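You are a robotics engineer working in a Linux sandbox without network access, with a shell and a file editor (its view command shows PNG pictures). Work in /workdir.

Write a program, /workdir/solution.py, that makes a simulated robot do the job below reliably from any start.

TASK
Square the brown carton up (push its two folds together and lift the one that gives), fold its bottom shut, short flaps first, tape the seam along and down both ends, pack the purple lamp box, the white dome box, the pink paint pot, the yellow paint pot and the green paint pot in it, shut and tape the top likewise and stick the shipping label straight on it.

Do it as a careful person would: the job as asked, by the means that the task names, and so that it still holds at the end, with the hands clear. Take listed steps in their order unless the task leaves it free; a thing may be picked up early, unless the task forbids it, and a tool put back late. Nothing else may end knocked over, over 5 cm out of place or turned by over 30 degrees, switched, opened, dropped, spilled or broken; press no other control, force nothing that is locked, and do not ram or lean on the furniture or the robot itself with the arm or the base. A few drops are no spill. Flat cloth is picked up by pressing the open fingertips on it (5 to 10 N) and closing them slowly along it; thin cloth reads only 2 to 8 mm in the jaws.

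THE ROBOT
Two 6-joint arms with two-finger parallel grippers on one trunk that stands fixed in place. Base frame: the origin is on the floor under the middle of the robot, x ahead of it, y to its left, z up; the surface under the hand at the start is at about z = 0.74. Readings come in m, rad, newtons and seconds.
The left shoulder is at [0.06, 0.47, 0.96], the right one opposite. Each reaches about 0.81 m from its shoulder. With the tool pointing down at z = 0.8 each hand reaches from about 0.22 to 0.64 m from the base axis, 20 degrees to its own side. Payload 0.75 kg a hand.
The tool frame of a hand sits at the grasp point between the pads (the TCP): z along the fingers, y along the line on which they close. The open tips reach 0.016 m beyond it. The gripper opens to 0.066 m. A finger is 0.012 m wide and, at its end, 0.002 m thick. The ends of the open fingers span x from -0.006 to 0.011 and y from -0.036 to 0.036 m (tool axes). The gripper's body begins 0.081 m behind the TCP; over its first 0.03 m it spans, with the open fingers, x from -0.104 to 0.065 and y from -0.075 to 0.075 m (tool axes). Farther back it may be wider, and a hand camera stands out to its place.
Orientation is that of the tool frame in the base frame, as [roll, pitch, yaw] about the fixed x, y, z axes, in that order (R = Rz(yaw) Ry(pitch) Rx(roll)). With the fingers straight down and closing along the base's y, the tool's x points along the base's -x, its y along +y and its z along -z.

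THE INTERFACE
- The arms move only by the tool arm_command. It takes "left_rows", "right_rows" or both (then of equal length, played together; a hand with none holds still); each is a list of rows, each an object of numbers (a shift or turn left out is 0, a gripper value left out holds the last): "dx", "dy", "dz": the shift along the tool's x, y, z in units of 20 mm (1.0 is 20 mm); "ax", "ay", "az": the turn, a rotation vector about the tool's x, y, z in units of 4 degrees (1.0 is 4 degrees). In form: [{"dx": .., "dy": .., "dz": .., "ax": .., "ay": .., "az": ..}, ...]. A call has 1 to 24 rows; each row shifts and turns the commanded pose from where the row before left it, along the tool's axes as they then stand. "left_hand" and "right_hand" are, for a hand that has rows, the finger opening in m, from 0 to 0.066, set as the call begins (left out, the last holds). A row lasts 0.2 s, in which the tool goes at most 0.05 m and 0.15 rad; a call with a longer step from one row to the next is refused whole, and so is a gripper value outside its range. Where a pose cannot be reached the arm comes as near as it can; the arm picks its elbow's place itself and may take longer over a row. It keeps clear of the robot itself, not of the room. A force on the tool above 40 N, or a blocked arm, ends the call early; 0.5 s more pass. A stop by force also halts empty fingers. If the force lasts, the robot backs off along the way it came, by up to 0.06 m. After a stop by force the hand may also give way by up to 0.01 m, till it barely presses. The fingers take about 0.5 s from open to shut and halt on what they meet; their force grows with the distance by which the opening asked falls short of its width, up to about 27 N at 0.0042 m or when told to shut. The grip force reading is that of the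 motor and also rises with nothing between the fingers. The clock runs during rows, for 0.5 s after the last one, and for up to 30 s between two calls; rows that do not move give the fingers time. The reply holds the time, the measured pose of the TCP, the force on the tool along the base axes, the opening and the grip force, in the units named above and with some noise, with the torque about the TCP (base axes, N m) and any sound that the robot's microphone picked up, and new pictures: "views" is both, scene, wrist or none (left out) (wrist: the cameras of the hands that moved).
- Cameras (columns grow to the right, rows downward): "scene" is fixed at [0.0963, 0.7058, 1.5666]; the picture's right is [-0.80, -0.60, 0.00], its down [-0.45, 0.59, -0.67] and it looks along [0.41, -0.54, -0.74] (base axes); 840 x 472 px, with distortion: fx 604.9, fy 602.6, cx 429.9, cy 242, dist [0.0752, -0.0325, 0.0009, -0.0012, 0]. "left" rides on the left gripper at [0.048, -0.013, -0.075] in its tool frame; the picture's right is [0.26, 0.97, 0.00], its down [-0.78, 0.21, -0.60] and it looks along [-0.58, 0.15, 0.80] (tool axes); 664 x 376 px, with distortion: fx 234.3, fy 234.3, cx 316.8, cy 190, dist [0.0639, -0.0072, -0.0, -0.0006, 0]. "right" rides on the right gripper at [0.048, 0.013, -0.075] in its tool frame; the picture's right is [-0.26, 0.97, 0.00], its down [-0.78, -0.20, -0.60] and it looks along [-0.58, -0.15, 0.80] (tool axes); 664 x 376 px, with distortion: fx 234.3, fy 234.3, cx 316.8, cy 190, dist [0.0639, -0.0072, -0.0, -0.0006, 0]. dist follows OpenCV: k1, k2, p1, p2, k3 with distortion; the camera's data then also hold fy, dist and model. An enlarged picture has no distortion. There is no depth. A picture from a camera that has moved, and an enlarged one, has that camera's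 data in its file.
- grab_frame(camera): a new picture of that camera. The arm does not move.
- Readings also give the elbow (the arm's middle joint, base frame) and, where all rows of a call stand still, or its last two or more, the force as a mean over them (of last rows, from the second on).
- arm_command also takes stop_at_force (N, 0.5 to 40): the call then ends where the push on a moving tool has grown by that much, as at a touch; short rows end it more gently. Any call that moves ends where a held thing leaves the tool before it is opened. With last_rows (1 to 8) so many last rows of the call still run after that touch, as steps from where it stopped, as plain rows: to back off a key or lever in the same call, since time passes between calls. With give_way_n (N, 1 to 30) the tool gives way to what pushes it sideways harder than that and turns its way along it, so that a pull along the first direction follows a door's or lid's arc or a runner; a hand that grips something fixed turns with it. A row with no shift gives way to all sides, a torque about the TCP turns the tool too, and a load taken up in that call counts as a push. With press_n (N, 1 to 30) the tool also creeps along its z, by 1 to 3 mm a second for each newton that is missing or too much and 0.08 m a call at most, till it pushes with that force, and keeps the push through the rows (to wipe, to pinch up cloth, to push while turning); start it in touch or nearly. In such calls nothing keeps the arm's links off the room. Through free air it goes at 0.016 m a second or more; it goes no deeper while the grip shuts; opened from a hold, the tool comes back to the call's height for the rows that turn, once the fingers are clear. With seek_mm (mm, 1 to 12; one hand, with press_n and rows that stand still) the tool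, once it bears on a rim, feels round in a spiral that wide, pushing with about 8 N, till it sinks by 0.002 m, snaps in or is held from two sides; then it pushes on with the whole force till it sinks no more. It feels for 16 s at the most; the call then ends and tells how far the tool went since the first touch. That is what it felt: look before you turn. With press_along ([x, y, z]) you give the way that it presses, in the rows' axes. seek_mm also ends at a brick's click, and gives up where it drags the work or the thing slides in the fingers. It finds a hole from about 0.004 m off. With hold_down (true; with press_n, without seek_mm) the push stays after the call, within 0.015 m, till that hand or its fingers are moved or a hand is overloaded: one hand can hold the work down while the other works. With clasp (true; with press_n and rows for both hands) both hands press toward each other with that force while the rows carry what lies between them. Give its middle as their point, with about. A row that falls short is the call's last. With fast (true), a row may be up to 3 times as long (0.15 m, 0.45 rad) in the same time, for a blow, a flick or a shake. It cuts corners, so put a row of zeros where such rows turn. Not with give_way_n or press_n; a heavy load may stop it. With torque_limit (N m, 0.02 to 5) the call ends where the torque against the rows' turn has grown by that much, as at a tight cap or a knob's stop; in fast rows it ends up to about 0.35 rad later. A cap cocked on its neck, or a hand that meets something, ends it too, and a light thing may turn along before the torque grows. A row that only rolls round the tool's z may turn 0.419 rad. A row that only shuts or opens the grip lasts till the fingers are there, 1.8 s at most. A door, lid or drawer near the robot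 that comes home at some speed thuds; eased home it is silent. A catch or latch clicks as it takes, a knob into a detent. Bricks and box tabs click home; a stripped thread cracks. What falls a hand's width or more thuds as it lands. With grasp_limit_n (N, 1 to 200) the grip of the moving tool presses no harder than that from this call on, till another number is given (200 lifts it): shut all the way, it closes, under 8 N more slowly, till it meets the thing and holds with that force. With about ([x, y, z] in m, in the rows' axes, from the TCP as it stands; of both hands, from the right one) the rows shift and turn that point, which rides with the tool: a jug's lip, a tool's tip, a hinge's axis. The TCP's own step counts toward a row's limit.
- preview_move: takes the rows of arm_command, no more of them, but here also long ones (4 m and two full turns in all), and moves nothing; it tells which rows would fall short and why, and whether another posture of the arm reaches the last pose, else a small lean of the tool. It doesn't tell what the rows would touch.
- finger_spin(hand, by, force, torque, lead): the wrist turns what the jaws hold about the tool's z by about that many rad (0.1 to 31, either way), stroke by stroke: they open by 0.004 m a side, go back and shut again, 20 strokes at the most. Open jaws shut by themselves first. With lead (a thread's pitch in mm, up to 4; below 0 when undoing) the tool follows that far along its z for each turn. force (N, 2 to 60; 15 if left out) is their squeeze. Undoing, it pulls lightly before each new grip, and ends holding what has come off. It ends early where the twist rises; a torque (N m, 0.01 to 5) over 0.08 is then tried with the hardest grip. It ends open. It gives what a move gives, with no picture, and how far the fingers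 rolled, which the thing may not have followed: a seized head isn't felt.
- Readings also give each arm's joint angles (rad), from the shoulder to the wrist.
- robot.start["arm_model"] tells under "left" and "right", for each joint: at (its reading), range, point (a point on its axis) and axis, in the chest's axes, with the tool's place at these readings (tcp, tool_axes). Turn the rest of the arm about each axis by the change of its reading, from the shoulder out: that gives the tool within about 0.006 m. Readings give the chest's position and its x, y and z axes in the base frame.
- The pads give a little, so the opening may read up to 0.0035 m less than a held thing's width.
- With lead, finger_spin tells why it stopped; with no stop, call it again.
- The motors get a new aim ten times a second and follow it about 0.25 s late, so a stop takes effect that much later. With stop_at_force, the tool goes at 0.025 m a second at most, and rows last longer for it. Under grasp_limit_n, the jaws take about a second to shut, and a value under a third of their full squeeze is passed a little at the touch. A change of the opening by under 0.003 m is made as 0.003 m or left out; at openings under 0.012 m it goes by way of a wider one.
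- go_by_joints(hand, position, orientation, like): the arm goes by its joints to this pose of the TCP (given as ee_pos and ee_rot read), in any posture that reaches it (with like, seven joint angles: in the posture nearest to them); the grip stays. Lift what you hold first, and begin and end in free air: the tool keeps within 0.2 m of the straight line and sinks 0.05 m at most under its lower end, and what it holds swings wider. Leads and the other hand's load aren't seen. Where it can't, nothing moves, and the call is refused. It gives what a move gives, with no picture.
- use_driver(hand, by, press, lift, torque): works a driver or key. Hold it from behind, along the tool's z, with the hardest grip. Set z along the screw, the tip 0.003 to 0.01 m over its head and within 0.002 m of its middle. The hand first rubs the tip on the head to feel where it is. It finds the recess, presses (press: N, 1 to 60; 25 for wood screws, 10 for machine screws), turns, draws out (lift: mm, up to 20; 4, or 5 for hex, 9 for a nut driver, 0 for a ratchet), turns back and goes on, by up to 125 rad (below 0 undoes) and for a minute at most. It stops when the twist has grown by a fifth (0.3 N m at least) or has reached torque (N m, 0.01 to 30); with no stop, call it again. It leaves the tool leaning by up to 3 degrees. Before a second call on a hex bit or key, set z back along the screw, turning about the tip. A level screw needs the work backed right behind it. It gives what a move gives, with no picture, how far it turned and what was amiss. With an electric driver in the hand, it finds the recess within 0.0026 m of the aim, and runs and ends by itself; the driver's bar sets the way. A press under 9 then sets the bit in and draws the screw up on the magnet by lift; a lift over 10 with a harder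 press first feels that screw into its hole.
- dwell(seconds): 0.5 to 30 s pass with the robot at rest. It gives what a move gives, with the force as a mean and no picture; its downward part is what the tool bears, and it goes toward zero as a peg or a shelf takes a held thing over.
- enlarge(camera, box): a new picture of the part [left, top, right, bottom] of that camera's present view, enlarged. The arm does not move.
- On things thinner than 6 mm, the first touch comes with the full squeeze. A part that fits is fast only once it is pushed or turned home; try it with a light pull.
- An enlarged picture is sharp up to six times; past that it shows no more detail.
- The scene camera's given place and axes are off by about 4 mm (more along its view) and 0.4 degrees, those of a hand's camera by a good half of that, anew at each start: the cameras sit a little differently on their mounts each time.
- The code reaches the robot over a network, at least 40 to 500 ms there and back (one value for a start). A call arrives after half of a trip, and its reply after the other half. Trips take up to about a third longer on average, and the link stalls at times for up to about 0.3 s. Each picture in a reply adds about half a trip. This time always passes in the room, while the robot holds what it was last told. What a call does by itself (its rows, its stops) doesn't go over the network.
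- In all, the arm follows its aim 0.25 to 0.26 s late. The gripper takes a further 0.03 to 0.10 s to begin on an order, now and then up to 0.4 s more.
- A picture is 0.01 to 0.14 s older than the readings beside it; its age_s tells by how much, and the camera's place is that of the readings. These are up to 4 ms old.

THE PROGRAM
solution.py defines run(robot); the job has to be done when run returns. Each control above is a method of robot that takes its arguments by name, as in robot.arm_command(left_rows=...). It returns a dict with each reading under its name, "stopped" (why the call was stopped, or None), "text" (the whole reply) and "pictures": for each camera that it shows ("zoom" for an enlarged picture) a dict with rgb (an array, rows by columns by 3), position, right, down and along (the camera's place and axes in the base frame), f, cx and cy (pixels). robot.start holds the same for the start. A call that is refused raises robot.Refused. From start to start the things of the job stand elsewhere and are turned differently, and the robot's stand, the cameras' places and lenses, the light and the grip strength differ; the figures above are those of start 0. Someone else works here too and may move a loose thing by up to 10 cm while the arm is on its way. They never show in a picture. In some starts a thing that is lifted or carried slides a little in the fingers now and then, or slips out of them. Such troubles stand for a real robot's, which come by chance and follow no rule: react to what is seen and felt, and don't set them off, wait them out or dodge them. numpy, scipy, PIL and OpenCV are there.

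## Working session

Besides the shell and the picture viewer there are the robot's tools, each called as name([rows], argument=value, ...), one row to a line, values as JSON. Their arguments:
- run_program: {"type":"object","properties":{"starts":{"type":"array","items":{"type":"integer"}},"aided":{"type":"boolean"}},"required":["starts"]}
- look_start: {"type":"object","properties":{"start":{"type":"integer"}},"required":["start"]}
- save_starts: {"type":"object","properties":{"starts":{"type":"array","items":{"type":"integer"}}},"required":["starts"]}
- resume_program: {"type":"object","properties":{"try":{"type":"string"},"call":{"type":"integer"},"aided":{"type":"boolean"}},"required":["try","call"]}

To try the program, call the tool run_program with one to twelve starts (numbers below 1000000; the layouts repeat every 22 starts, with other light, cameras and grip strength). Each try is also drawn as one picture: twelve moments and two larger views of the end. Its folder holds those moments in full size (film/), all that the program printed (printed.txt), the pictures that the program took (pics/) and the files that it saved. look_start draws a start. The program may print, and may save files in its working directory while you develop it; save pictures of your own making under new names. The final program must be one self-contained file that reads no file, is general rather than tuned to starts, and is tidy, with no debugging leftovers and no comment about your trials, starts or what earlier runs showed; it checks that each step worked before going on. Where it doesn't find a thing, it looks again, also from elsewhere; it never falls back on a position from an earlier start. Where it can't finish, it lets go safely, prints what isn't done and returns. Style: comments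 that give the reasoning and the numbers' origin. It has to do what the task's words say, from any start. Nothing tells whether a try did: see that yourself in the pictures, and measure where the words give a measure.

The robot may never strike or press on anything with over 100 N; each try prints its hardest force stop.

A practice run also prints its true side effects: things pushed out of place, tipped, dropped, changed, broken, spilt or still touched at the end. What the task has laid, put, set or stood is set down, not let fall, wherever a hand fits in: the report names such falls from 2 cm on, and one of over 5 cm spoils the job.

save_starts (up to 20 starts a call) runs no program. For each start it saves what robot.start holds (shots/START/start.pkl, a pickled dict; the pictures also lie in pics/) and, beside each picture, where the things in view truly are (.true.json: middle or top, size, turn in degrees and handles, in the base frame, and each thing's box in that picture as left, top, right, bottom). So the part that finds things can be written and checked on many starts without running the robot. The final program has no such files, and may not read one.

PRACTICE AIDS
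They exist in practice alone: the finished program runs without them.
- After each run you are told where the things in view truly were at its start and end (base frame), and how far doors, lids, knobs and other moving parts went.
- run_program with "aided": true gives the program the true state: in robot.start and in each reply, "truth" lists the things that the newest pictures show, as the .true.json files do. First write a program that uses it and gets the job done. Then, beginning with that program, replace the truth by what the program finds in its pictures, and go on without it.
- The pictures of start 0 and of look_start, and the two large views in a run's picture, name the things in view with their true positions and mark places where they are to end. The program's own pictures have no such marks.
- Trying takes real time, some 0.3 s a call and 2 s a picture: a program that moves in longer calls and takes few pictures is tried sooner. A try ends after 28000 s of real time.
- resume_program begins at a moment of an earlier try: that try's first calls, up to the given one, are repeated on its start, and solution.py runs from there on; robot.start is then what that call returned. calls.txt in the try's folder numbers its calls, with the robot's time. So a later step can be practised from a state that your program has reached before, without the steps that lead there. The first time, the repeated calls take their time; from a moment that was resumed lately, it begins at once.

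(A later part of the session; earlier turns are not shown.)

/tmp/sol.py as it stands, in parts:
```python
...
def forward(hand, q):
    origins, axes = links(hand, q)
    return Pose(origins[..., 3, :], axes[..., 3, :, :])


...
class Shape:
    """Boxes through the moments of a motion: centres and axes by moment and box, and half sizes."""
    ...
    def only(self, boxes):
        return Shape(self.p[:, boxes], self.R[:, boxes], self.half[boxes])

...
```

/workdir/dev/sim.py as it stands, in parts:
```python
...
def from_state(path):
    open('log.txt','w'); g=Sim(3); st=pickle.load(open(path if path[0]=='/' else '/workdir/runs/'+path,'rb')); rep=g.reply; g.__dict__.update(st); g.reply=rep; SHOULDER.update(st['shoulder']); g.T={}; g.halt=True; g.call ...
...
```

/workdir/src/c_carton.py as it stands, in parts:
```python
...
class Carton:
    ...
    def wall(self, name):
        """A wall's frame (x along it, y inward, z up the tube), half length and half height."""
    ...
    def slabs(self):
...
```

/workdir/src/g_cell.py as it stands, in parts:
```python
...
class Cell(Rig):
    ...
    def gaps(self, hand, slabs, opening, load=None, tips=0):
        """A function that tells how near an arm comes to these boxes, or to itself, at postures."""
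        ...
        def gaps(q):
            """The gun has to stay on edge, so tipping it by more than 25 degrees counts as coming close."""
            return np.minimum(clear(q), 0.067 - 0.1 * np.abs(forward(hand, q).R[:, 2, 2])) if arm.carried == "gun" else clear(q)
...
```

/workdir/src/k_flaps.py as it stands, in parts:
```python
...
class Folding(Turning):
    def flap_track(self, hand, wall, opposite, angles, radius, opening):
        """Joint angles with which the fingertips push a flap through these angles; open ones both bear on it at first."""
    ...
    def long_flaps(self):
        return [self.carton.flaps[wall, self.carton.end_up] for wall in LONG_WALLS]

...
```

```bash
cd /workdir; for d in runs/09[0-9]_* runs/10[0-9]_*; do echo $d $(ls $d/see*.pkl 2>/dev/null | wc -l) $(ls $d/c[0-9]*.pkl 2>/dev/null| wc -l); done | awk '$2>0' | column -c 200; cat dev/t_fit2.py; sed -n 1,30p dev/dv.py | cut -c1-220; cat dev/sim.py dev/real.py | cut -c1-220; df -h /workdir | tail -1
```

```text
from dv import *
import sys
class G: pass
def truth(T,c0):
    g=G(); g.T=T; g.carton=c0; return carton_from_truth(g)
def fitv(carton, silhouette, K):
    def varied(x):
        pose = carton.pose.turned(Z, x[2], carton.middle.p).shifted((x[0] / 1000, x[1] / 1000, 0))
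        return Carton(pose, opened + x[3] * shears, carton.flaps).folded({flap: carton.flaps[flap] + angle for flap, angle in zip(free, x[5:])})
    def misfit(x, blur): return silhouette.misfit(varied(x).slabs(), 1 + x[4] / 100, blur)
    free = [(wall, carton.end_up) for wall in WALLS if carton.stands and carton.flaps[wall, carton.end_up] not in ((90,) if wall in LONG_WALLS else (0, 90))]
    shears = True; opened=89.5 if K<1000 else 89
    x, steps = np.zeros(5 + len(free)), np.r_[2, 2, 0.8, 1, 0.5, [2] * len(free)]
    stiffness = np.r_[0.001, 0.001, 0.003, K, 2, [0.02] * len(free)]
    for blur in (12, 12, 8, 8, 5, 0, 3, 3, 1.5, 1.5):
        if not blur:
            for k, flap in enumerate(free, 5):
                tries = np.r_[x[k], np.arange(-70, 100, 15) - carton.flaps[flap]]
                x[k] = min(tries, key=lambda a: np.sum(misfit(np.r_[x[:k], a, x[k + 1:]], 3) ** 2) + stiffness[k] * a * a)
            continue
        now = misfit(x, blur)
        slopes = np.array([misfit(x + step, blur) - misfit(x - step, blur) for step in np.diag(steps)]) / (2 * steps[:, None])
        held = stiffness + (np.arange(len(x)) > 2) * 100 * (blur > 5)
        x -= np.linalg.solve(slopes @ slopes.T + np.diag(held), slopes @ now + stiffness * x)
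    return varied(x)


class R: start={}
for d in sorted(glob.glob('/workdir/runs/099_*')+glob.glob('/workdir/runs/100_*'))[int(sys.argv[1])::2]:
    L=open(d+'/log.txt').read().splitlines(); st={int(l.split()[1]):int(l.split()[-3]) for l in L if l.startswith('===')}
    if 9 not in st: continue
    ns=sorted(int(f.split('see')[-1][:-4]) for f in glob.glob(d+'/see*.pkl')); o=d[-2:]
    for k in (5,6,8,15):
        if k not in st: continue
        n=min(n for n in ns if n>st[k]); (v,),c0,free,c,T,n,(s,)=pickle.load(open(f'{d}/see{n:03d}.pkl','rb'))
        t=truth(T,c0); o+=f' |{k} {t.opened:.0f}'
        for K in (1e5,2):
            c=fitv(c0,s,K); pts=lambda c:np.array([c.wall(w)[0]((x*c.wall(w)[1],0,0)) for w in LONG_WALLS for x in (-1,1)])
            e=(pts(c)-pts(t))[:,:2]; o+=f' {np.abs(e-e.mean(0)).max()*1000:4.1f}/{np.linalg.norm(e.mean(0))*1000:4.1f}'
        o+=f' {c.opened:.0f}'
    print(o)
# development helpers: loads the source parts into one namespace
import glob, os, pickle, builtins, time, json
for _f in sorted(glob.glob('/workdir/src/*.py')): exec(compile(open(_f).read(),_f,'exec'))
np.set_printoptions(precision=4,suppress=True,linewidth=200)
def log(*a):
    with open('log.txt','a') as f: builtins.print(*a,file=f)
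SHORT={'brown carton':'C'}
class DevRig(Job):
    T={}
    def __init__(s,robot,state=None):
        s.T={}; s.n=0; s.track=[]
        for t in robot.start.get('truth') or []: s.T[t['name']]=t
        if state:
            st=pickle.load(open(state,'rb')); s.blank(); s.__dict__.update(st); s.robot=robot; SHOULDER.update(st.get('shoulder',{}))
            for a in s.arms.values():
                for k,v in Arm(a.hand).__dict__.items(): a.__dict__.setdefault(k,v)
            if isinstance(s.packed,list): s.packed={n:s.carton.deck.inv()*s.things.pop(n) for n in s.packed}
            if 'backdrop' not in st and hasattr(robot,'arm_command'): old_backdrop(s,os.path.dirname(state))
            if 'edge' not in st: s.bound_table(); s.set_bias()
        else: Job.__init__(s,robot)
    def set_bias(s):
        if 'brown carton' in s.T: s.bias=(s.carton.slabs()[0].pose.p-s.T['brown carton']['centre'])*[1,1,0]
    def call(s,name,**a):
        r=Rig.call(s,name,**a); s.n+=1
        for t in r.get('truth') or []: t['n']=s.n; s.T[t['name']]=t
        if 'left_ee_pos' in r:
            with open('rec.pkl','ab') as f: pickle.dump([(h,None,s.read_joints(h),s.arms[h].q-s.arms[h].offset,s.arms[h].drive,s.arms[h].weight,r[h+'_force'],r[h+'_wrist_torque'],s.n) for h in HANDS if s.arms[h].sent is 
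            extra=[l for l in r['text'].split('\n') if not l.startswith(('stops so far','left_','right_','clock','chest','left joints','right joints'))]
            if extra or r['stopped']: log('   call',s.n,r['stopped'],extra)
        return r
# the job with no robot: arms go where they are told, things are where they are believed
import sys,os; sys.path.insert(0,'/workdir/dev'); os.makedirs('/tmp/dry',exist_ok=True); os.chdir('/tmp/dry')
import dv
from dv import *
LAY=pickle.load(open('/workdir/st/layouts.pkl','rb'))
class Sim(DevRig):
    def __init__(s,k):
        L=LAY[k]; s.T={}; s.heard=''; s.n=0; s.rows=0; s.trail=[]; s.halt=True; s.arms={h:Arm(h) for h in HANDS}; s.left,s.right=s.arms['left'],s.arms['right']
        s.scene=View({**L['eye'],'rgb':np.zeros((472,840,3),np.uint8)}); s.scene_fix=Pose(); s.blank(); s.reply={'clock':0}
        s.rests={h:s.resting(h) for h in HANDS}
        for h,a in s.arms.items(): a.q=s.rests[h]; a.sent=a.aim; a.width=OPEN
        s.call('x'); s.things={n:Pose(*p) for n,p in L['things'].items()}; s.carton=flat_carton(*L['flat']); s.bound_table()
    def call(s,name,**a):
        for h in HANDS:
            s.reply[h+'_joint angles']=np.insert(s.arms[h].q,2,0); s.reply[h+'_width']=s.arms[h].width; s.reply[h+'_force']=0
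        s.rows+=len(a.get('left_rows',a.get('right_rows',[]))); s.n+=1; s.reply.update(stopped=None,text=''); s.heard+='rip'+(' snap' if getattr(s,'stop',None) and s.stop[3]<0 and s.stop[2]<-50 else ''); return s.reply
    def note(s,*a): pass
    def save(s,*a): pass
    def see_carton(s,*a,**k): pass
    def held(s,*a): pass
    def has(s,*a): return True
    def pinches(s,*a): pass
    def see_gun(s,*a,**k): pass
    def pry(s): return getattr(s,'PRY',25) if s.stop[0]>0.125 and s.levered<0 and (s.stop[3] or s.stop[2]<-43 and s.stop[1]<-0.02) else 0
    def feel_table(s,*a): return dict.fromkeys(HANDS,0.0)
    def look_round(s): [s.park(h) for h in HANDS]
    def bear(s,*a,**k): return (Squaring.bear(s,*a,**k),0.41-0.01*(a[0][-1][0]==21))[1]
    def play(s,tracks,*a,**k):
        for h,t in tracks.items(): s.trail+=[(getattr(s,'k',0),h,q,s.arms[h].width,s.arms[h].load) for q in t[::2]]
        return Rig.play(s,tracks,*a,**k)
    def at(s,hand): return forward(hand,getattr(s,'rest_on',{}).get(hand,s.joints(hand)))
    def see_thing(s,*a,**k): return Pose()
    def look(s,*a,**k): pass
dv.likeness=lambda *a:None
dv.contrast=lambda v,i,o,poses,w:1-np.linalg.norm(poses.p-poses.p.mean(0),axis=1)
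dv.snap=dv.roll=lambda *a,**k:None
dv.find_thing=lambda n,v,last=None:last if n=="label" and last.p[2]>0.83 else None
Arm.pressing=lambda s,q,*a:q
def plot(g,extra=(),txt=''):
    im=np.full((300,520,3),255,np.uint8); P=lambda p:(int((0.7-p[1])*370),int((0.9-p[0])*370))
    for x in np.arange(0.2,0.81,0.1): cv2.line(im,P((x,-0.7)),P((x,0.7)),(225,225,225),1)
    for y in np.arange(-0.6,0.61,0.1): cv2.line(im,P((0.1,y)),P((0.9,y)),(225,225,225) if abs(y)>.01 else (150,150,150),1)
    cv2.line(im,P((g.edge,-0.7)),P((g.edge,0.7)),(255,150,150),1)
    def draw(slabs,col):
        for b in slabs: cv2.polylines(im,[cv2.convexHull(np.array([P(c) for c in b.corners()]))],True,col,1)
    for slabs,col in extra: draw(slabs,col)
    C={'pink':(255,100,160),'yellow':(220,190,0),'green':(0,150,0),'lamp':(130,0,200),'dome':(0,150,200),'gun':(255,0,0)}
    for n,p in g.things.items(): draw(placed(p,PARTS[n]),C.get(n,(0,0,0)))
    draw(g.carton.slabs(),(170,120,60)); cv2.putText(im,txt,(5,20),0,0.55,(0,0,0),1); cv2.rectangle(im,(0,0),(519,299),(0,0,0)); return im
def from_state(path):
    open('log.txt','w'); g=Sim(3); st=pickle.load(open(path if path[0]=='/' else '/workdir/runs/'+path,'rb')); rep=g.reply; g.__dict__.update(st); g.reply=rep; SHOULDER.update(st['shoulder']); g.T={}; g.halt=True; g.call
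def tail(*keys): print(''.join(l[:200].rstrip()+'\n' for l in open('log.txt') if l.strip().startswith(keys)),end='')
# like sim, but with the real picture functions
import sys; sys.path.insert(0,'/workdir/dev')
import dv
keep={k:getattr(dv,k) for k in('likeness','contrast','find_thing')}
from sim import *
for k,v in keep.items(): setattr(dv,k,v); globals()[k]=v
def recs(d):
    rec=[]
    with open(d+'/rec.pkl','rb') as f:
        while True:
            try: rec+=pickle.load(f)
            except EOFError: return rec
def hand_view(g,f,rec):
    hand='left' if 'left' in f else 'right'; c=loadview(f)
    q=min((r[2] for r in rec if r[0]==hand),key=lambda q:np.linalg.norm(as_read(hand,q)((0.048,0.013*SENSE[hand],-0.075))-c['position'])+0.1*np.linalg.norm(as_read(hand,q).R@vec(-0.58,-0.15*SENSE[hand],0.8)-c['along']))
    v=View(c); v.camera=hand; v.read={hand:q}; v.given=as_read(hand,q).inv()*v.given; g.place(v); return v
def states(d): return sorted(glob.glob(d+'/c[0-9]*.pkl'),key=lambda f:int(f.split('/c')[-1][:-4]))
def scene_view(g,f):
    v=View(loadview(f)); v.camera='scene'; g.place(v); return v
/dev/vda        252G   19G   63G  24% /bash: column: command not found
```

```bash
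cd /workdir; grep -v "^   [lr] p=\|^   call" runs/102_start60/log.txt | cut -c1-260 | sed -n 1,140p
```

```text
ties [4, 8, 5, 10] 0.8005299890540244 [0.78 0.68 0.56 0.56 0.57 0.42 0.82 0.7  0.67 0.73 0.69 0.6  0.82]
ties 0.26018749307480243 [ 0.0291  0.0102 -0.0167 -0.0765 -0.0323 -0.0169 -0.0068 -0.0007 -0.0006  0.0015 -0.0013 -0.0006  0.0005  0.0045  0.0031 -0.0256  0.0042  0.0016  0.0581  0.0159 -0.0522  0.0047  0.0024  0.0019
 -0.0004 -0.0022  0.001  -0.0001 -0.0011 -0.0009 -0.0006 -0.0035  0.0015  0.0028  0.0094  0.0033 -0.0014 -0.0138 -0.0189]
bias [0.0019 0.0014 0.    ] 0.2660695112215912
=== 0 square n 25 clock 58.6
   SAW n=26 d=0.003 moved=2 mid=[0.415 0.009 0.747] open=2.0  | err=[22.7 -3.1 20.3] [-12.1  85.8  17.1] true open=2 
SAVED square_0_0 after call 28
squaring 0.0 0.0 0.0 0.7 1.7037533788588546
clear lamp [ 0.3523 -0.2736  0.756 ] [ 0.3411 -0.275   0.756 ] 0.5190150672399038
  carry lamp right -20 0.0 0.81
  carry lamp right -20 0.0 0.81
  carry lamp right 0 0.0 0.67
  carry lamp right 0 0.0 0.67
  carry lamp right 20 0.0 0.64
  carry lamp right 20 0.0 0.64
   SAW lamp 30 [-2.   4.5  0. ] err (array([-1.6,  1.5,  0. ]), np.float64(-0.3))
   HELD lamp gripped n=35/35 w=0.0351 in tool=[ 5. -0. 17.] tilt=0 yaw=-84.0
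   SAW lamp 36 [-3.9 -1.5  0. ] err (array([-1.5,  1.1,  0. ]), np.float64(-0.9))
   HELD lamp lifted n=37/37 w=0.0351 in tool=[ 5.  0. 16.] tilt=1 yaw=-84.0
   HELD lamp over n=38/38 w=0.0351 in tool=[ 2.  2. 17.] tilt=0 yaw=0.0
   HELD lamp placed n=41/41 w=0.0351 in tool=[ 2.  1. 16.] tilt=0 yaw=1.0 deck=[-273.  -11.   62.]
placed high lamp -0.7
SAVED cleared after call 43
SAVED flat after call 43
   SAW n=47 d=0.012 moved=1 mid=[0.416 0.009 0.747] open=2.0  | err=[ 1.8 -2.7 -0. ] [0.  0.  0.2] true open=2 
feel {'left': (0.0, np.float64(-0.0), [-6.6, 4.4, 7.2]), 'right': (0.0, np.float64(0.6), [-1.0, -1.7, 5.7])}
feel {'left': (np.float64(3.0), np.float64(-0.5), [-11.1, 12.6, 22.0]), 'right': (np.float64(2.4), np.float64(0.6), [-1.4, -2.2, 7.0])}
height 1.29 0.7446976209204893 [-9.5, 16.6, 19.1]
height -0.64 0.745259783207779 [-8.7, 10.6, 11.4]
flat 0.4064214596120418 [-1.6, 11.1, -3.3]
[lifted] n=57 t=140.4
   CARTON  n=57: c=[0.397, 0.092, 0.742] yaw=-82.0 tilt=0 Bb=0 Lb=0 Rb=-0 Bt=0 Lt=0 Bw=172 Lw=8 Rw=8
nearer 0.006236325135004328
[21] n=58 t=142.4
   CARTON  n=58: c=[0.397, 0.087, 0.743] yaw=-82.0 tilt=0 Bb=0 Lb=0 Rb=-0 Bt=0 Lt=0 Bw=159 Lw=21 Rw=21
[90] n=61 t=149.2
   CARTON  n=61: c=[0.419, -0.017, 0.745] yaw=-83.0 tilt=2 Bb=0 Lb=0 Rb=-0 Bt=0 Lt=0 Bw=89 Lw=91 Rw=91
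[135] n=65 t=159.7
   CARTON  n=65: c=[0.421, -0.027, 0.742] yaw=-82.0 tilt=0 Bb=0 Fb=0 Rb=-0 Bt=0 Ft=0 Bw=45 Lw=135 Rw=135
[108] n=67 t=181.0
   CARTON  n=67: c=[0.421, -0.035, 0.742] yaw=-82.0 tilt=0 Bb=0 Fb=0 Rb=0 Bt=0 Ft=0 Bw=69 Lw=111 Rw=111
   SAW n=70 d=0.004 moved=5 mid=[ 0.422 -0.029  0.829] open=94.1  | err=[-0.2 -1.1  0.5] [0.1 0.2 0.1] true open=94 
=== 1 stand_up -1 n 70 clock 185.6
   SAW n=71 d=0.003 moved=0 mid=[ 0.422 -0.029  0.829] open=94.3  | err=[-0.2 -1.4  0.5] [0.1 0.2 0.2] true open=94 
   ROUND lamp 73 moved None true [-2. -2.  0.]
   ROUND gun 73 moved None true [ 1. -2.  0.]
SAVED stand_up-1_0_0 after call 73
  turn left ('back', -1) 6.59 1 [ 0.0068 -0.      0.0721] [-0.6428  0.     -0.766 ]
  turn left ('back', -1) 6.76 0.5 [ 0.0068 -0.      0.0721] [-0.6428  0.     -0.766 ]
  turn left ('back', -1) 6.49 2 [ 0.0068 -0.      0.0721] [-0.6428  0.     -0.766 ]
stand left 6.485586765461894
   SAW n=76 d=0.004 moved=0 mid=[ 0.422 -0.029  0.829] open=94.2  | err=[ 0.  -1.5  0.4] [ 0.   0.1 -0. ] true open=94 
[pinched] n=78 t=198.6
   CARTON  n=78: c=[0.421, -0.035, 0.742] yaw=-82.0 tilt=0 Bb=1 Fb=0 Lb=-0 Rb=0 Bt=0 Bw=86 Lw=94 Rw=94
[turned] n=80 t=205.9
   CARTON  n=80: c=[0.327, -0.084, 0.886] yaw=-48.0 tilt=87 Bb=-2 Fb=0 Lb=-0 Rb=0 Bt=0 Bw=89 Lw=91 Rw=91
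pinch 0.0025
[down] n=81 t=207.2
   CARTON  n=81: c=[0.323, -0.084, 0.876] yaw=-48.0 tilt=90 Bb=0 Fb=0 Lb=-0 Rb=0 Bt=0 Bw=90 Lw=90 Rw=90
=== 2 fold_short_flaps n 83 clock 210.1
   SAW n=85 d=0.007 moved=4 mid=[ 0.389 -0.026  0.876] open=89.9 f-1=-0 b-1=-0 | err=[ 0.6 -2.8 -0.2] [ 0.  -0.  -0.3] true open=90 0 0
   ROUND lamp 87 moved None true [-2. -2.  0.]
   ROUND dome 87 moved [11. -0.  0.] true [3. 0. 0.]
   ROUND gun 87 moved None true [ 1. -2.  0.]
SAVED fold_short_flaps_-1_0 after call 87
flap left left 7.32 [[-0.6, 0.0, -0.8], [-0.6, 0.0, -0.8], [-0.6, 0.0, -0.8], [-0.6, 0.0, -0.8], [-0.5, -0.0, -0.9], [-0.5, -0.0, -0.9], [-0.3, -0.0, -0.9], [-0.2, -0.0, -1.0], [-0.0, 0.0, -1.0], [0.0, -0.0, -1.0]]
flap right right 7.27 [[0.7, -0.3, -0.6], [0.8, -0.2, -0.6], [0.8, -0.2, -0.6], [0.8, -0.2, -0.6], [0.8, -0.2, -0.6], [0.6, -0.0, -0.8], [0.5, 0.0, -0.9], [0.2, -0.0, -1.0], [0.0, -0.0, -1.0], [-0.0, -0.0, -1.0]]
   SAW n=93 d=0.122 moved=42 mid=[ 0.392 -0.068  0.876] open=67.0 f-1=-0 b-1=-10 | err=[  3.2 -44.4  -0.3] [ -0.    0.  -55.7] true open=90 0 0
TROUBLE 93 the carton is not as it should be fold_short_flaps:82 push_flaps:44 confirm_carton:230 see_carton:224
[trouble] n=93 t=234.4
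   CARTON  n=93: c=[0.323, -0.084, 0.876] yaw=-48.0 tilt=90 Bb=0 Fb=0 Lb=-0 Rb=0 Lt=-0 Rt=0 Lw=90 Rw=90
   SAW n=102 d=0.007 moved=42 mid=[ 0.389 -0.026  0.876] open=90.0 f-1=0 b-1=-0 | err=[ 0.4 -2.2 -0.2] [-0.   0.  -0.2] true open=90 0 0
   ROUND lamp 104 moved None true [-2. -2.  0.]
   ROUND dome 104 moved [-8. -4.  0.] true [-9.  0.  0.]
   ROUND gun 104 moved None true [ 1. -2.  0.]
SAVED fold_short_flaps_-1_1 after call 104
flap left left 7.54 [[-0.6, 0.0, -0.8], [-0.6, 0.0, -0.8], [-0.6, 0.0, -0.8], [-0.6, 0.0, -0.8], [-0.5, 0.0, -0.9], [-0.5, 0.0, -0.9], [-0.3, 0.0, -0.9], [-0.2, 0.0, -1.0], [0.0, -0.0, -1.0], [0.0, -0.0, -1.0]]
flap right right 7.56 [[0.7, -0.3, -0.6], [0.8, -0.2, -0.6], [0.8, -0.2, -0.6], [0.8, -0.2, -0.6], [0.8, -0.2, -0.6], [0.6, -0.0, -0.8], [0.5, 0.0, -0.9], [0.2, -0.0, -1.0], [-0.0, 0.0, -1.0], [-0.0, 0.0, -1.0]]
   SAW n=109 d=0.124 moved=42 mid=[ 0.392 -0.068  0.876] open=67.0 f-1=0 b-1=-10 | err=[  3.3 -44.5  -0.3] [ -0.    0.  -55.5] true open=90 0 0
TROUBLE 109 the carton is not as it should be fold_short_flaps:82 push_flaps:44 confirm_carton:230 see_carton:224
[trouble] n=109 t=280.2
   CARTON  n=109: c=[0.323, -0.084, 0.876] yaw=-48.0 tilt=90 Bb=0 Fb=0 Lb=-0 Rb=0 Lt=-0 Rt=0 Lw=90 Rw=90
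   SAW n=118 d=0.006 moved=42 mid=[ 0.389 -0.026  0.876] open=90.0 f-1=0 b-1=-0 | err=[ 0.4 -2.5 -0.2] [-0.   0.  -0.3] true open=90 0 0
   ROUND lamp 120 moved None true [-2. -2.  0.]
   ROUND dome 120 moved [-68. 112.   0.] true [-1.  4.  0.]
   ROUND gun 120 moved None true [ 1. -2.  0.]
SAVED fold_short_flaps_-1_2 after call 120
flap left left 7.59 [[-0.6, 0.0, -0.8], [-0.6, 0.0, -0.8], [-0.6, 0.0, -0.8], [-0.6, 0.0, -0.8], [-0.5, 0.0, -0.9], [-0.5, -0.0, -0.9], [-0.3, 0.0, -0.9], [-0.2, -0.0, -1.0], [0.0, -0.0, -1.0], [0.0, -0.0, -1.0]]
flap right right 7.6 [[0.7, -0.3, -0.6], [0.8, -0.2, -0.6], [0.8, -0.2, -0.6], [0.8, -0.2, -0.6], [0.8, -0.2, -0.6], [0.6, -0.0, -0.8], [0.5, -0.0, -0.9], [0.2, 0.0, -1.0], [0.0, 0.0, -1.0], [0.0, 0.0, -1.0]]
   SAW n=125 d=0.124 moved=42 mid=[ 0.392 -0.068  0.876] open=66.7 f-1=0 b-1=-10 | err=[  3.1 -44.1  -0.3] [ -0.    0.  -55.4] true open=90 0 0
TROUBLE 125 the carton is not as it should be fold_short_flaps:82 push_flaps:44 confirm_carton:230 see_carton:224
[trouble] n=125 t=325.8
   CARTON  n=125: c=[0.323, -0.084, 0.876] yaw=-48.0 tilt=90 Bb=0 Fb=0 Lb=-0 Rb=0 Lt=-0 Rt=0 Lw=90 Rw=90
   SAW n=134 d=0.007 moved=42 mid=[ 0.389 -0.026  0.876] open=90.0 f-1=3 b-1=0 | err=[ 0.6 -2.4 -0.2] [-0.   0.  -0.3] true open=90 0 0
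   ROUND lamp 136 moved None true [-2. -2.  0.]
   ROUND dome 136 moved [-0. -1.  0.] true [  66. -108.    0.]
   ROUND gun 136 moved None true [ 1. -2.  0.]
SAVED fold_short_flaps_-1_3 after call 136
flap left left 8.12 [[-0.7, 0.0, -0.7], [-0.7, 0.0, -0.7], [-0.7, 0.0, -0.7], [-0.7, 0.0, -0.7], [-0.6, 0.0, -0.8], [-0.6, 0.0, -0.8], [-0.5, -0.0, -0.9], [-0.2, 0.0, -1.0], [0.0, -0.0, -1.0], [0.0, -0.0, -1.0]]
flap right right 7.57 [[0.7, -0.3, -0.6], [0.8, -0.2, -0.6], [0.8, -0.2, -0.6], [0.8, -0.2, -0.6], [0.6, -0.0, -0.8], [0.5, 0.0, -0.9], [0.3, 0.0, -0.9], [0.2, -0.0, -1.0], [-0.0, -0.0, -1.0], [0.0, 0.0, -1.0]]
   SAW n=139 d=0.083 moved=17 mid=[ 0.395 -0.042  0.876] open=91.0 f-1=3 b-1=3 | err=[  5.7 -18.6  -0.3] [-0.   0.  -0.2] true open=90 0 0
TROUBLE 139 the carton was moved fold_short_flaps:82 push_flaps:44 confirm_carton:234
[trouble] n=139 t=363.6
   CARTON  n=139: c=[0.323, -0.084, 0.876] yaw=-48.0 tilt=90 Bb=0 Fb=0 Lb=-0 Rb=0 Lt=-0 Rt=0 Lw=90 Rw=90
   SAW n=146 d=0.007 moved=17 mid=[ 0.389 -0.026  0.876] open=89.9 f-1=4 b-1=0 | err=[ 0.6 -2.6 -0.3] [ 0.   0.  -0.3] true open=90 0 0
   ROUND lamp 148 moved None true [-2. -2.  0.]
   ROUND dome 148 moved [-0.  1.  0.] true [  66. -108.    0.]
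   ROUND gun 148 moved None true [ 1. -2.  0.]
SAVED fold_short_flaps_-1_4 after call 148
flap left left 9.07 [[-0.7, 0.0, -0.7], [-0.7, 0.0, -0.7], [-0.7, 0.0, -0.7], [-0.7, 0.0, -0.7], [-0.6, 0.0, -0.8], [-0.6, 0.0, -0.8], [-0.5, 0.0, -0.9], [-0.2, 0.0, -1.0], [0.0, -0.0, -1.0], [-0.0, -0.0, -1.0]]
flap right right 8.35 [[0.7, -0.3, -0.6], [0.8, -0.2, -0.6], [0.8, -0.2, -0.6], [0.8, -0.2, -0.6], [0.6, -0.0, -0.8], [0.5, 0.0, -0.9], [0.3, 0.0, -0.9], [0.2, -0.0, -1.0], [-0.0, -0.0, -1.0], [0.0, -0.0, -1.0]]
   SAW n=151 d=0.083 moved=17 mid=[ 0.395 -0.043  0.876] open=90.9 f-1=4 b-1=4 | err=[  5.8 -19.1  -0.3] [-0.   0.  -0.2] true open=90 0 0
TROUBLE 151 the carton was moved fold_short_flaps:82 push_flaps:44 confirm_carton:234
[trouble] n=151 t=394.0
   CARTON  n=151: c=[0.323, -0.084, 0.876] yaw=-48.0 tilt=90 Bb=0 Fb=0 Lb=-0 Rb=0 Lt=-0 Rt=0 Lw=90 Rw=90
   SAW n=158 d=0.007 moved=17 mid=[ 0.39  -0.026  0.876] open=89.9 f-1=4 b-1=0 | err=[ 0.6 -2.8 -0.2] [-0.   0.  -0.3] true open=90 0 0
   ROUND lamp 160 moved None true [-2. -2.  0.]
   ROUND dome 160 moved [6. 0. 0.] true [  66. -108.    0.]
   ROUND gun 160 moved None true [ 1. -2.  0.]
SAVED fold_short_flaps_-1_5 after call 160
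flap left left 9.3 [[-0.7, 0.0, -0.7], [-0.7, 0.0, -0.7], [-0.7, 0.0, -0.7], [-0.7, 0.0, -0.7], [-0.6, 0.0, -0.8], [-0.6, 0.0, -0.8], [-0.5, -0.0, -0.9], [-0.3, 0.0, -0.9], [-0.2, 0.0, -1.0], [-0.0, 0.0, -1.0]]
flap right right 8.55 [[0.7, -0.3, -0.6], [0.8, -0.2, -0.6], [0.8, -0.2, -0.6], [0.8, -0.2, -0.6], [0.6, -0.0, -0.8], [0.5, -0.0, -0.9], [0.3, -0.0, -0.9], [0.2, 0.0, -1.0], [-0.0, -0.0, -1.0], [-0.0, -0.0, -1.0]]
   SAW n=163 d=0.083 moved=17 mid=[ 0.395 -0.042  0.876] open=91.0 f-1=4 b-1=4 | err=[  5.8 -18.8  -0.3] [-0.   0.  -0.2] true open=90 0 0
lags [21.9  8.2] [0. 0.]
lags [21.3 -1.4] [13.2  4.9]
TROUBLE 169 a move was stopped (stopped in row 3 (left hand): the force on the tool passed its limit at 40 N (the readings are from after the stop); the commanded pose is now the measured one) fold_short_flaps:82 push_flaps:57 move:186 play:140 after_stop:148
[trouble] n=169 t=444.2
   CARTON  n=169: c=[0.325, -0.096, 0.876] yaw=-43.0 tilt=90 Bb=2 Fb=-0 Lb=100 Rb=144 Rt=0 Bw=92 Lw=88 Rw=88
   SAW n=177 d=0.007 moved=41 mid=[ 0.407 -0.063  0.876] open=89.4 f-1=3 b-1=-1 | err=[ 0.6 -1.4 -0.2] [-0.  -0.  -0.3] true open=88 -0 -0
   ROUND lamp 179 moved None true [-2. -2.  0.]
   ROUND dome 179 moved [2. 1. 0.] true [  66. -108.    0.]
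   ROUND gun 179 moved None true [ 1. -2.  0.]
SAVED fold_short_flaps_-1_6 after call 179
flap left left 9.41 [[-0.8, 0.0, -0.6], [-0.8, 0.0, -0.6], [-0.8, 0.0, -0.6], [-0.8, -0.0, -0.6], [-0.8, -0.0, -0.6], [-0.6, 0.0, -0.8], [-0.5, -0.0, -0.9], [-0.2, -0.0, -1.0], [-0.0, 0.0, -1.0], [0.0, -0.0, -1.0]]
flap right right 7.49 [[0.6, -0.5, -0.6], [0.6, -0.3, -0.7], [0.6, -0.3, -0.7], [0.5, -0.2, -0.9], [0.3, -0.0, -0.9], [0.2, -0.0, -1.0], [0.2, -0.0, -1.0], [0.2, -0.0, -1.0], [-0.0, -0.0, -1.0], [-0.0, -0.0, -1.0]]
   SAW n=182 d=0.048 moved=3 mid=[ 0.409 -0.066  0.876] open=90.4 f-1=1 b-1=-1 | err=[ 2.  -4.  -0.2] [-0.1 -0.   0.2] true open=88 -0 -0
lags [26.4  7.4] [0. 0.]
lags [23.6  2.1] [14.   4.5]
[pushed] n=186 t=491.3
   CARTON  n=186: c=[0.339, -0.146, 0.878] yaw=-37.0 tilt=90 Bb=-5 Fb=-0 Lb=95 Rb=152 Bt=-3 Bw=92 Lw=88 Rw=88
```

```bash
cd /workdir; ls runs/102_start60 | head -80 | tr '\n' ' '; ls runs/102_start60/film runs/102_start60/pics | tr '\n' ' '; grep -A3 "pushed\] n=186\|trouble\] n=169" runs/102_start60/log.txt | cut -c1-250; for d in runs/09[0-9]_* runs/10[0-9]_*; do n=$(ls $d/see*.pkl 2>/dev/null | wc -l); [ $n -gt 5 ] && echo -n "${d#runs/}:$n "; done
```

```text
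c104.pkl c120.pkl c136.pkl c148.pkl c160.pkl c179.pkl c28.pkl c43.pkl c73.pkl c87.pkl calls.txt film film.png log.txt pics printed.txt rec.pkl see026.pkl see047.pkl see070.pkl see071.pkl see076.pkl see085.pkl see093.pkl see102.pkl see109.pkl see118.pkl see125.pkl see134.pkl see139.pkl see146.pkl see151.pkl see158.pkl see163.pkl see177.pkl see182.pkl solution.py runs/102_start60/film: 00_0s.png 01_15s.png 02_42s.png 03_89s.png 04_118s.png 05_140s.png 06_194s.png 07_241s.png 08_302s.png 09_361s.png 10_447s.png 11_515s.png  runs/102_start60/pics: 000_left.json 000_left.png 000_right.json 000_right.png 000_scene.json 000_scene.png 004_scene.json 004_scene.png 005_zoom.json 005_zoom.png 006_zoom.json 006_zoom.png 007_zoom.json 007_zoom.png 008_left.json 008_left.png 009_left.json 009_left.png 011_left.json 011_left.png 012_left.json 012_left.png 014_left.json 014_left.png 015_left.json 015_left.png 017_left.json 017_left.png 018_left.json 018_left.png 021_right.json 021_right.png 023_right.json 023_right.png 024_right.json 024_right.png 025_right.json 025_right.png 027_right.json 027_right.png 028_right.json 028_right.png 030_right.json 030_right.png 031_right.json 031_right.png 034_zoom.json 034_zoom.png 036_zoom.json 036_zoom.png 037_zoom.json 037_zoom.png 040_right.json 040_right.png 047_right.json 047_right.png 061_zoom.json 061_zoom.png 089_zoom.json 089_zoom.png 090_zoom.json 090_zoom.png 091_zoom.json 091_zoom.png 092_zoom.json 092_zoom.png 096_zoom.json 096_zoom.png 106_zoom.json 106_zoom.png 107_zoom.json 107_zoom.png 108_zoom.json 108_zoom.png 115_zoom.json 115_zoom.png 126_zoom.json 126_zoom.png 127_zoom.json 127_zoom.png 128_zoom.json 128_zoom.png 134_zoom.json 134_zoom.png 145_zoom.json 145_zoom.png 146_zoom.json 146_zoom.png 147_zoom.json 147_zoom.png 153_zoom.json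 153_zoom.png 163_zoom.json 163_zoom.png 164_zoom.json 164_zoom.png 165_zoom.json 165_zoom.png 169_zoom.json 169_zoom.png 177_zoom.json 177_zoom.png 178_zoom.json 178_zoom.png 179_zoom.json 179_zoom.png 182_zoom.json 182_zoom.png 190_zoom.json 190_zoom.png 191_zoom.json 191_zoom.png 192_zoom.json 192_zoom.png 196_zoom.json 196_zoom.png 211_zoom.json 211_zoom.png 212_zoom.json 212_zoom.png 213_zoom.json 213_zoom.png 217_zoom.json 217_zoom.png [trouble] n=169 t=444.2
   l p=[0.338 0.041 0.938] e=[0 1 0] a=[ 0.2 -0.   0.1] F=[ 5 -4  8] w=0.0401 eq=[ 0.   0.   0.  -0.1  0.1  0.1] q=[ 0.99  0.54  1.19 -0.02  1.35  2.79]
   r p=[ 0.45  -0.094  0.895] e=[-1  1 -1] a=[-0.   0.   0.2] F=[0 1 2] w=0.0 eq=[ 0.2  0.   0.1  0.  -0.1  0. ] q=[0.77 0.72 1.02 0.01 1.4  1.07]
   CARTON  n=169: c=[0.325, -0.096, 0.876] yaw=-43.0 tilt=90 Bb=2 Fb=-0 Lb=100 Rb=144 Rt=0 Bw=92 Lw=88 Rw=88
--
[pushed] n=186 t=491.3
   l p=[ 0.352 -0.002  0.939] e=[16 -1 47] a=[-4.2 -4.2 -1.6] F=[ 8 -2 29] w=0.0398 eq=[-0.8 -4.1 -1.4 -1.4 -0.3 -2.3] q=[ 1.01  0.74  0.84 -0.02  1.5   2.85]
   r p=[ 0.476 -0.122  0.896] e=[-7  8 -1] a=[0.4 0.3 0.8] F=[-2  5  8] w=0.0 eq=[ 1.  -0.1  0.3  0.5 -0.3  0.1] q=[0.7  0.72 1.03 0.   1.4  0.91]
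   CARTON  n=186: c=[0.339, -0.146, 0.878] yaw=-37.0 tilt=90 Bb=-5 Fb=-0 Lb=95 Rb=152 Bt=-3 Bw=92 Lw=88 Rw=88
090_start29:8 092_start20:40 092_start21:38 092_start30:37 092_start32:29 092_start34:22 092_start35:44 092_start36:38 092_start37:17 095_start20:41 095_start23:28 095_start25:42 095_start26:41 095_start27:43 095_start28:36 095_start32:37 095_start33:38 095_start34:38 095_start37:36 095_start38:37 095_start39:37 096_start23:9 097_start23:8 099_start37:42 099_start40:38 099_start41:34 099_start44:43 099_start46:38 099_start51:37 100_start43:35 100_start45:37 100_start47:39 100_start48:48 100_start49:46 100_start50:37 100_start52:25 100_start53:41 100_start54:53 100_start55:43 100_start57:41 100_start58:50 102_start60:19 102_start75:26 102_start80:38 
```

```bash
cd /workdir; for d in runs/099_* runs/100_* runs/095_* runs/102_*; do [ -f $d/log.txt ] && awk -v d=$d '/^=== 2 /{f=1} /^=== 3 /{f=0} f&&/^flap left/{c=$4" "$5$6$7} f&&/^lags/{if(!l)l=$2" "$3" "$4} f&&/^\[pushed/{getline a; getline b; getline e; sub(/.*q=\[/,"",a); sub(/.*q=\[/,"",b); sub(/.*c=/,"",e); print substr(d,6), c, l, "L",a,"R",b, substr(e,1,36); l=""}' $d/log.txt; done | cut -c1-230
```

```text
099_start37 6.58 [[-0.7,-0.2,-0.7], [11.3 5.8] [0. L 1.   0.59 1.22 0.   1.33 2.8 ] R 0.77 0.72 1.02 0.01 1.4  2.12] [0.322, -0.089, 0.878] yaw=-45.0 til
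099_start40 6.73 [[-0.6,-0.0,-0.8], [8.6 7.4] [0. L  1.    0.6   1.21 -0.    1.33 -2.47] R 0.75 0.76 0.95 0.01 1.44 1.07] [0.34, -0.089, 0.877] yaw=-48.0 tilt
099_start41 6.84 [[-0.6,-0.0,-0.8], [6. 8.7] [0. L  1.02  0.57  1.25  0.    1.31 -2.44] R 0.76 0.75 0.97 0.   1.42 1.08] [0.331, -0.085, 0.876] yaw=-47.0 til
099_start44 6.97 [[-0.6,-0.0,-0.8], [7.4 9.1] [0. L  0.99  0.61  1.18 -0.    1.35 -2.48] R 0.74 0.81 0.85 0.   1.48 1.06] [0.343, -0.086, 0.879] yaw=-47.0 til
099_start46 7.25 [[-0.6,-0.0,-0.8], [6.7 7.2] [0. L  1.01  0.57  1.25 -0.    1.32 -2.46] R 0.76 0.75 0.96 0.01 1.43 2.12] [0.324, -0.085, 0.877] yaw=-47.0 til
099_start51 6.83 [[-0.7,-0.0,-0.7], [7.8 6.3] [0. L  0.99  0.62  1.17  0.    1.35 -2.47] R 0.75 0.73 1.   0.01 1.42 2.11] [0.336, -0.085, 0.876] yaw=-47.0 til
100_start43 8.19 [[-0.6,0.0,-0.8], [7.3 7.7] [0. L  1.    0.61  1.19 -0.    1.34 -2.46] R 0.74 0.74 0.98 0.   1.43 2.1 ] [0.341, -0.086, 0.877] yaw=-47.0 til
100_start45 6.25 [[-0.6,0.0,-0.8], [5.8 5.4] [0. L  1.    0.57  1.26  0.    1.31 -2.46] R 0.76 0.73 0.99 0.   1.41 2.12] [0.325, -0.081, 0.877] yaw=-47.0 til
100_start47 8.19 [[-0.7,0.0,-0.7], [5.9 3.8] [0. L  0.97  0.63  1.14  0.    1.36 -2.49] R 0.73 0.85 0.77 0.   1.52 2.08] [0.356, -0.08, 0.877] yaw=-47.0 tilt
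100_start48 9.0 [[-0.6,0.0,-0.8], [8.1 6.8] [0. L  1.02  0.58  1.23  0.01  1.32 -2.44] R 0.77 0.72 1.02 0.   1.41 2.12] [0.327, -0.084, 0.876] yaw=-47.0 til
100_start49 7.2 [[-0.6,-0.0,-0.8], [7.8 6.5] [0. L  1.    0.6   1.21  0.    1.34 -2.44] R 0.76 0.74 0.97 0.01 1.43 2.1 ] [0.33, -0.081, 0.876] yaw=-47.0 tilt
100_start50 7.65 [[-0.7,0.0,-0.7], [9.6 7. ] L  0.97  0.67  1.08  0.    1.39 -2.48] R 0.72 0.84 0.79 0.   1.51 2.07] [0.361, -0.082, 0.876] yaw=-47.0 til
100_start52 8.05 [[-0.6,-0.0,-0.8], [9.3 7.9] [0. L  1.01  0.61  1.19  0.    1.35 -2.46] R 0.76 0.72 1.02 0.01 1.4  1.08] [0.33, -0.089, 0.877] yaw=-47.0 tilt
100_start53 7.84 [[-0.7,-0.0,-0.7], [7.8 8.3] [0. L  1.01  0.61  1.18 -0.    1.34 -2.46] R 0.76 0.76 0.95 0.   1.44 1.09] [0.336, -0.089, 0.877] yaw=-48.0 til
100_start54 7.86 [[-0.6,-0.2,-0.7], [8.2 5.7] [0. L  0.92  0.69  1.03 -0.    1.41 -2.54] R 0.71 0.96 0.56 0.   1.62 2.06] [0.376, -0.078, 0.876] yaw=-47.0 til
100_start55 7.99 [[-0.7,0.0,-0.7], [7.6 6.9] [0. L  1.    0.58  1.23 -0.    1.32 -2.45] R 0.77 0.74 0.98 0.   1.43 2.11] [0.324, -0.083, 0.877] yaw=-47.0 til
100_start57 6.91 [[-0.6,-0.0,-0.8], [7. 5.3] [0. L  1.01  0.59  1.23 -0.    1.33 -2.45] R 0.76 0.73 0.99 0.01 1.41 1.08] [0.332, -0.084, 0.876] yaw=-47.0 til
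100_start58 7.53 [[-0.6,0.0,-0.8], [8.2 7.2] [0. L  0.98  0.63  1.14 -0.    1.36 -2.47] R 0.73 0.81 0.85 0.   1.48 2.08] [0.35, -0.086, 0.877] yaw=-47.0 tilt
095_start20 7.61 [[-0.6,-0.2,-0.7], [8.8 6.2] [0. L  0.94  0.68  1.05  0.    1.41 -2.51] R 0.71 0.94 0.6  0.   1.6  2.06] [0.369, -0.085, 0.877] yaw=-46.0 til
095_start23 7.74 [[-0.7,0.0,-0.7], [26.9 5.4] [0. L  0.99  0.52  1.23 -0.02  1.32  2.78] R 0.77 0.74 0.97 0.   1.43 2.09] [0.321, -0.099, 0.877] yaw=-39.0 til
095_start23 7.02 [[-0.6,0.0,-0.8], [7. 5.1] [0. L  1.01  0.6   1.21 -0.    1.33 -2.35] R 0.76 0.82 0.83 0.   1.49 2.01] [0.332, -0.086, 0.876] yaw=-43.0 til
095_start25 8.5 [[-0.7,-0.0,-0.7], [8.3 7.7] [0. L  0.96  0.66  1.1   0.    1.38 -2.51] R 0.72 0.87 0.73 0.01 1.54 2.09] [0.361, -0.083, 0.876] yaw=-47.0 til
095_start26 7.51 [[-0.6,-0.0,-0.8], [7.6 6.7] [0. L  1.01  0.58  1.24  0.    1.32 -2.46] R 0.77 0.76 0.95 0.   1.44 2.13] [0.334, -0.08, 0.876] yaw=-48.0 tilt
095_start27 6.76 [[-0.6,0.0,-0.8], [7. 6.2] [0. L  1.    0.59  1.22 -0.    1.34 -2.45] R 0.77 0.72 1.02 0.01 1.4  2.12] [0.326, -0.082, 0.876] yaw=-48.0 til
095_start28 8.56 [[-0.7,-0.0,-0.7], [8.1 8.6] [0. L  0.96  0.68  1.06  0.    1.4  -2.52] R 0.71 0.88 0.72 0.   1.54 1.04] [0.364, -0.087, 0.877] yaw=-48.0 til
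095_start32 7.04 [[-0.6,-0.2,-0.7], [10. 4.1] [0. L  0.92  0.68  1.05 -0.    1.4  -2.55] R 0.71 0.92 0.65 0.   1.57 2.08] [0.372, -0.077, 0.877] yaw=-47.0 til
095_start33 6.47 [[-0.6,-0.0,-0.8], [9.9 6.4] [0. L  1.01  0.58  1.23 -0.    1.33 -2.46] R 0.77 0.72 1.02 0.01 1.4  1.1 ] [0.325, -0.086, 0.877] yaw=-47.0 til
095_start34 7.74 [[-0.6,0.0,-0.8], [5.7 7.5] [0. L  1.01  0.56  1.26 -0.    1.31 -2.45] R 0.76 0.74 0.96 0.   1.43 2.12] [0.331, -0.088, 0.877] yaw=-47.0 til
095_start37 8.04 [[-0.6,-0.0,-0.8], [7.9 7.7] [0. L  1.    0.59  1.21 -0.    1.33 -2.47] R 0.76 0.74 0.99 0.01 1.41 1.08] [0.331, -0.09, 0.877] yaw=-47.0 tilt
095_start38 8.59 [[-0.6,0.0,-0.8], [7.1 4.7] [0. L  1.01  0.6   1.2  -0.    1.35 -2.44] R 0.77 0.71 1.03 0.01 1.4  2.11] [0.325, -0.086, 0.877] yaw=-47.0 til
095_start39 8.34 [[-0.6,-0.0,-0.8], [6.9 6.8] [0. L  1.01  0.58  1.23 -0.    1.32 -2.45] R 0.76 0.73 1.   0.   1.42 2.11] [0.325, -0.089, 0.877] yaw=-48.0 til
102_start60 9.41 [[-0.8,0.0,-0.6], [21.9 8.2] [0. L  1.01  0.74  0.84 -0.02  1.5   2.85] R 0.7  0.72 1.03 0.   1.4  0.91] [0.339, -0.146, 0.878] yaw=-37.0 til
102_start75 8.57 [[-0.6,-0.0,-0.8], [ 7. 10.] L  1.01  0.6   1.21 -0.    1.32 -2.44] R 0.76 0.78 0.92 0.   1.45 1.07] [0.334, -0.088, 0.877] yaw=-47.0 til
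102_start80 5.29 [[-0.6,0.0,-0.8], [6. 6.] [0. L  0.98  0.63  1.14  0.    1.35 -2.45] R 0.73 0.83 0.82 0.   1.49 2.06] [0.354, -0.084, 0.876] yaw=-47.0 til
```

```bash
cd /workdir/dev; cat > t_f60.py <<'E'
from sim import *
for f in ('102_start60/c87.pkl','102_start60/c160.pkl','102_start60/c179.pkl'):
    g=from_state(f); walls=dict(zip(HANDS, sorted(SHORT_WALLS, key=lambda name: -g.carton.wall(name)[0].p[1])))
    A=(-5, 20, 45, 70, 90, 110, 125, 140, 150)
    tr=g.flap_track('left',walls['left'],walls['right'],A,0.05,0.04); D=g.carton.deck
    print(f, g.long_flaps())
    longs=[s for s in g.carton.slabs() if s.name[0] in LONG_WALLS and s.name[1]==-1]
    for a,q in zip((A[0],)+A,tr):
        P=D.inv()*forward('left',q); sh=Shape.arm('left',q,0.04)
        gs=np.array([[sh.only([i]).gaps(Shape.of([s]))[0] for s in longs] for i in range(len(sh.half))])
        print(a,np.round(q,2),'tip',np.round(P(TIP)*1000),'y',np.round(P.R[:,1],2),'x',np.round(P.R[:,0],2),'gaps',np.round(gs.min(0)*1000),gs.argmin(0))
E
python t_f60.py
```

```text
102_start60/c87.pkl [np.float64(-0.1339535591043032), np.float64(-0.012139725008480554)]
-5 [ 1.11 -0.12  2.1  -0.36  0.52 -2.61] tip [164.  -0.  56.] y [0. 1. 0.] x [-0.77  0.    0.64] gaps [50. 50.] [0 0]
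-5 [ 1.09 -0.01  2.01 -0.35  0.48 -2.64] tip [133.  -0.  43.] y [0. 1. 0.] x [-0.77  0.    0.64] gaps [40. 40.] [22 21]
20 [ 1.07  0.06  1.93 -0.32  0.49 -2.68] tip [109.   0.  43.] y [0. 1. 0.] x [-0.77  0.    0.64] gaps [32. 32.] [24 23]
45 [ 1.05  0.13  1.87 -0.26  0.45 -2.48] tip [88.  0. 31.] y [-0.18  0.97  0.18] x [-0.74 -0.26  0.62] gaps [32. 26.] [ 7 23]
70 [ 1.04  0.25  1.67 -0.16  0.7  -2.32] tip [77.  0. 16.] y [-0.43  0.87  0.25] x [-0.75 -0.5   0.43] gaps [19. 27.] [7 7]
90 [ 1.04  0.28  1.67 -0.16  0.68 -2.05] tip [72.  0.  6.] y [-0.61  0.71  0.35] x [-0.61 -0.71  0.35] gaps [22. 25.] [ 7 10]
110 [ 1.03  0.39  1.49 -0.08  0.91 -2.13] tip [70.  0. -9.] y [-0.66  0.71  0.24] x [-0.66 -0.71  0.24] gaps [14. 25.] [ 7 10]
125 [ 1.01  0.51  1.31 -0.03  1.15 -2.17] tip [ 72.   0. -22.] y [-0.7   0.71  0.12] x [-0.7  -0.71  0.12] gaps [14. 22.] [7 7]
140 [ 1.    0.62  1.15 -0.    1.37 -2.45] tip [ 79.   0. -35.] y [-0.5   0.87  0.  ] x [-0.87 -0.5   0.  ] gaps [ 7. 10.] [7 7]
150 [ 1.    0.61  1.19 -0.    1.34 -2.45] tip [ 83.   0. -41.] y [-0.5   0.87 -0.  ] x [-0.87 -0.5  -0.  ] gaps [ 7. 10.] [7 7]
102_start60/c160.pkl [np.float64(3.7840591535091344), np.float64(0.369951709104297)]
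-5 [ 1.12 -0.13  2.13 -0.5   0.43  0.66] tip [164.  -0.  56.] y [-0. -1. -0.] x [ 0.71 -0.   -0.71] gaps [50. 50.] [0 0]
-5 [ 1.09 -0.02  2.05 -0.5   0.39  0.65] tip [133.  -0.  43.] y [-0. -1.  0.] x [ 0.71 -0.   -0.71] gaps [35. 40.] [21 22]
20 [ 1.08  0.05  1.97 -0.45  0.39  0.59] tip [109.   0.  42.] y [-0. -1. -0.] x [ 0.71 -0.   -0.71] gaps [28. 31.] [23 24]
45 [ 1.06  0.13  1.91 -0.45  0.37  0.84] tip [88.  0. 31.] y [ 0.18 -0.97 -0.18] x [ 0.68  0.26 -0.68] gaps [28. 25.] [23 24]
70 [ 1.04  0.19  1.82 -0.3   0.46  1.47] tip [78.  0. 20.] y [ 0.66 -0.5  -0.56] x [ 0.38  0.87 -0.32] gaps [25. 36.] [10  8]
90 [ 1.04  0.22  1.82 -0.31  0.43  2.01] tip [72.  0. 10.] y [ 0.77 -0.   -0.64] x [ 0.  1. -0.] gaps [21. 24.] [10  8]
110 [ 1.02  0.3   1.67 -0.15  0.65  2.38] tip [69.  0. -6.] y [ 0.75  0.5  -0.43] x [-0.43  0.87  0.25] gaps [16. 19.] [10  8]
125 [ 1.01  0.4   1.52 -0.08  0.88  2.57] tip [ 71.   0. -20.] y [ 0.66  0.71 -0.24] x [-0.66  0.71  0.24] gaps [20. 13.] [10  7]
140 [ 1.    0.49  1.38 -0.03  1.1   2.8 ] tip [ 78.   0. -34.] y [ 0.49  0.87 -0.09] x [-0.85  0.5   0.15] gaps [6. 6.] [7 7]
150 [ 0.99  0.61  1.19 -0.    1.34  2.78] tip [ 83.   0. -41.] y [ 0.5   0.87 -0.  ] x [-0.87  0.5   0.  ] gaps [5. 6.] [7 7]
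102_start60/c179.pkl [np.float64(2.8645237249850863), np.float64(-1.0446129271526523)]
-5 [ 1.23  0.    2.08 -1.21  0.42  1.47] tip [163.  -0.  56.] y [-0.01 -1.   -0.  ] x [ 0.57 -0.01 -0.82] gaps [50. 50.] [0 0]
-5 [ 1.19  0.11  2.   -1.24  0.38  1.48] tip [132.  -0.  43.] y [-0.01 -1.   -0.  ] x [ 0.57 -0.01 -0.82] gaps [38. 50.] [21  0]
20 [ 1.16  0.17  1.91 -1.18  0.36  1.41] tip [108.   0.  42.] y [-0.01 -1.    0.  ] x [ 0.57 -0.01 -0.82] gaps [31. 35.] [23 24]
45 [ 1.16  0.25  1.83 -1.19  0.41  1.67] tip [89.  0. 31.] y [ 0.17 -0.97 -0.18] x [ 0.55  0.25 -0.8 ] gaps [29. 30.] [23 24]
70 [ 1.12  0.28  1.77 -0.87  0.38  1.87] tip [79.  0. 22.] y [ 0.45 -0.71 -0.54] x [ 0.45  0.71 -0.54] gaps [26. 31.] [23 24]
90 [ 1.09  0.35  1.61 -0.44  0.55  2.22] tip [72.  0. 10.] y [ 0.77 -0.   -0.64] x [ 0.  1. -0.] gaps [22. 25.] [10  8]
110 [ 1.07  0.44  1.45 -0.24  0.76  2.55] tip [69.  1. -6.] y [ 0.75  0.5  -0.43] x [-0.43  0.87  0.25] gaps [17. 21.] [10  8]
125 [ 1.03  0.67  1.03 -0.05  1.27  2.66] tip [ 72.   0. -22.] y [ 0.7   0.71 -0.12] x [-0.7   0.71  0.12] gaps [19. 16.] [7 7]
140 [ 1.02  0.81  0.8  -0.    1.53  2.89] tip [ 79.   0. -35.] y [ 0.5   0.87 -0.  ] x [-0.87  0.5   0.  ] gaps [5. 8.] [7 7]
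150 [ 1.02  0.79  0.86 -0.    1.49  2.9 ] tip [ 84.   0. -42.] y [0.5  0.87 0.  ] x [-0.87  0.5  -0.  ] gaps [6. 8.] [7 7]
```

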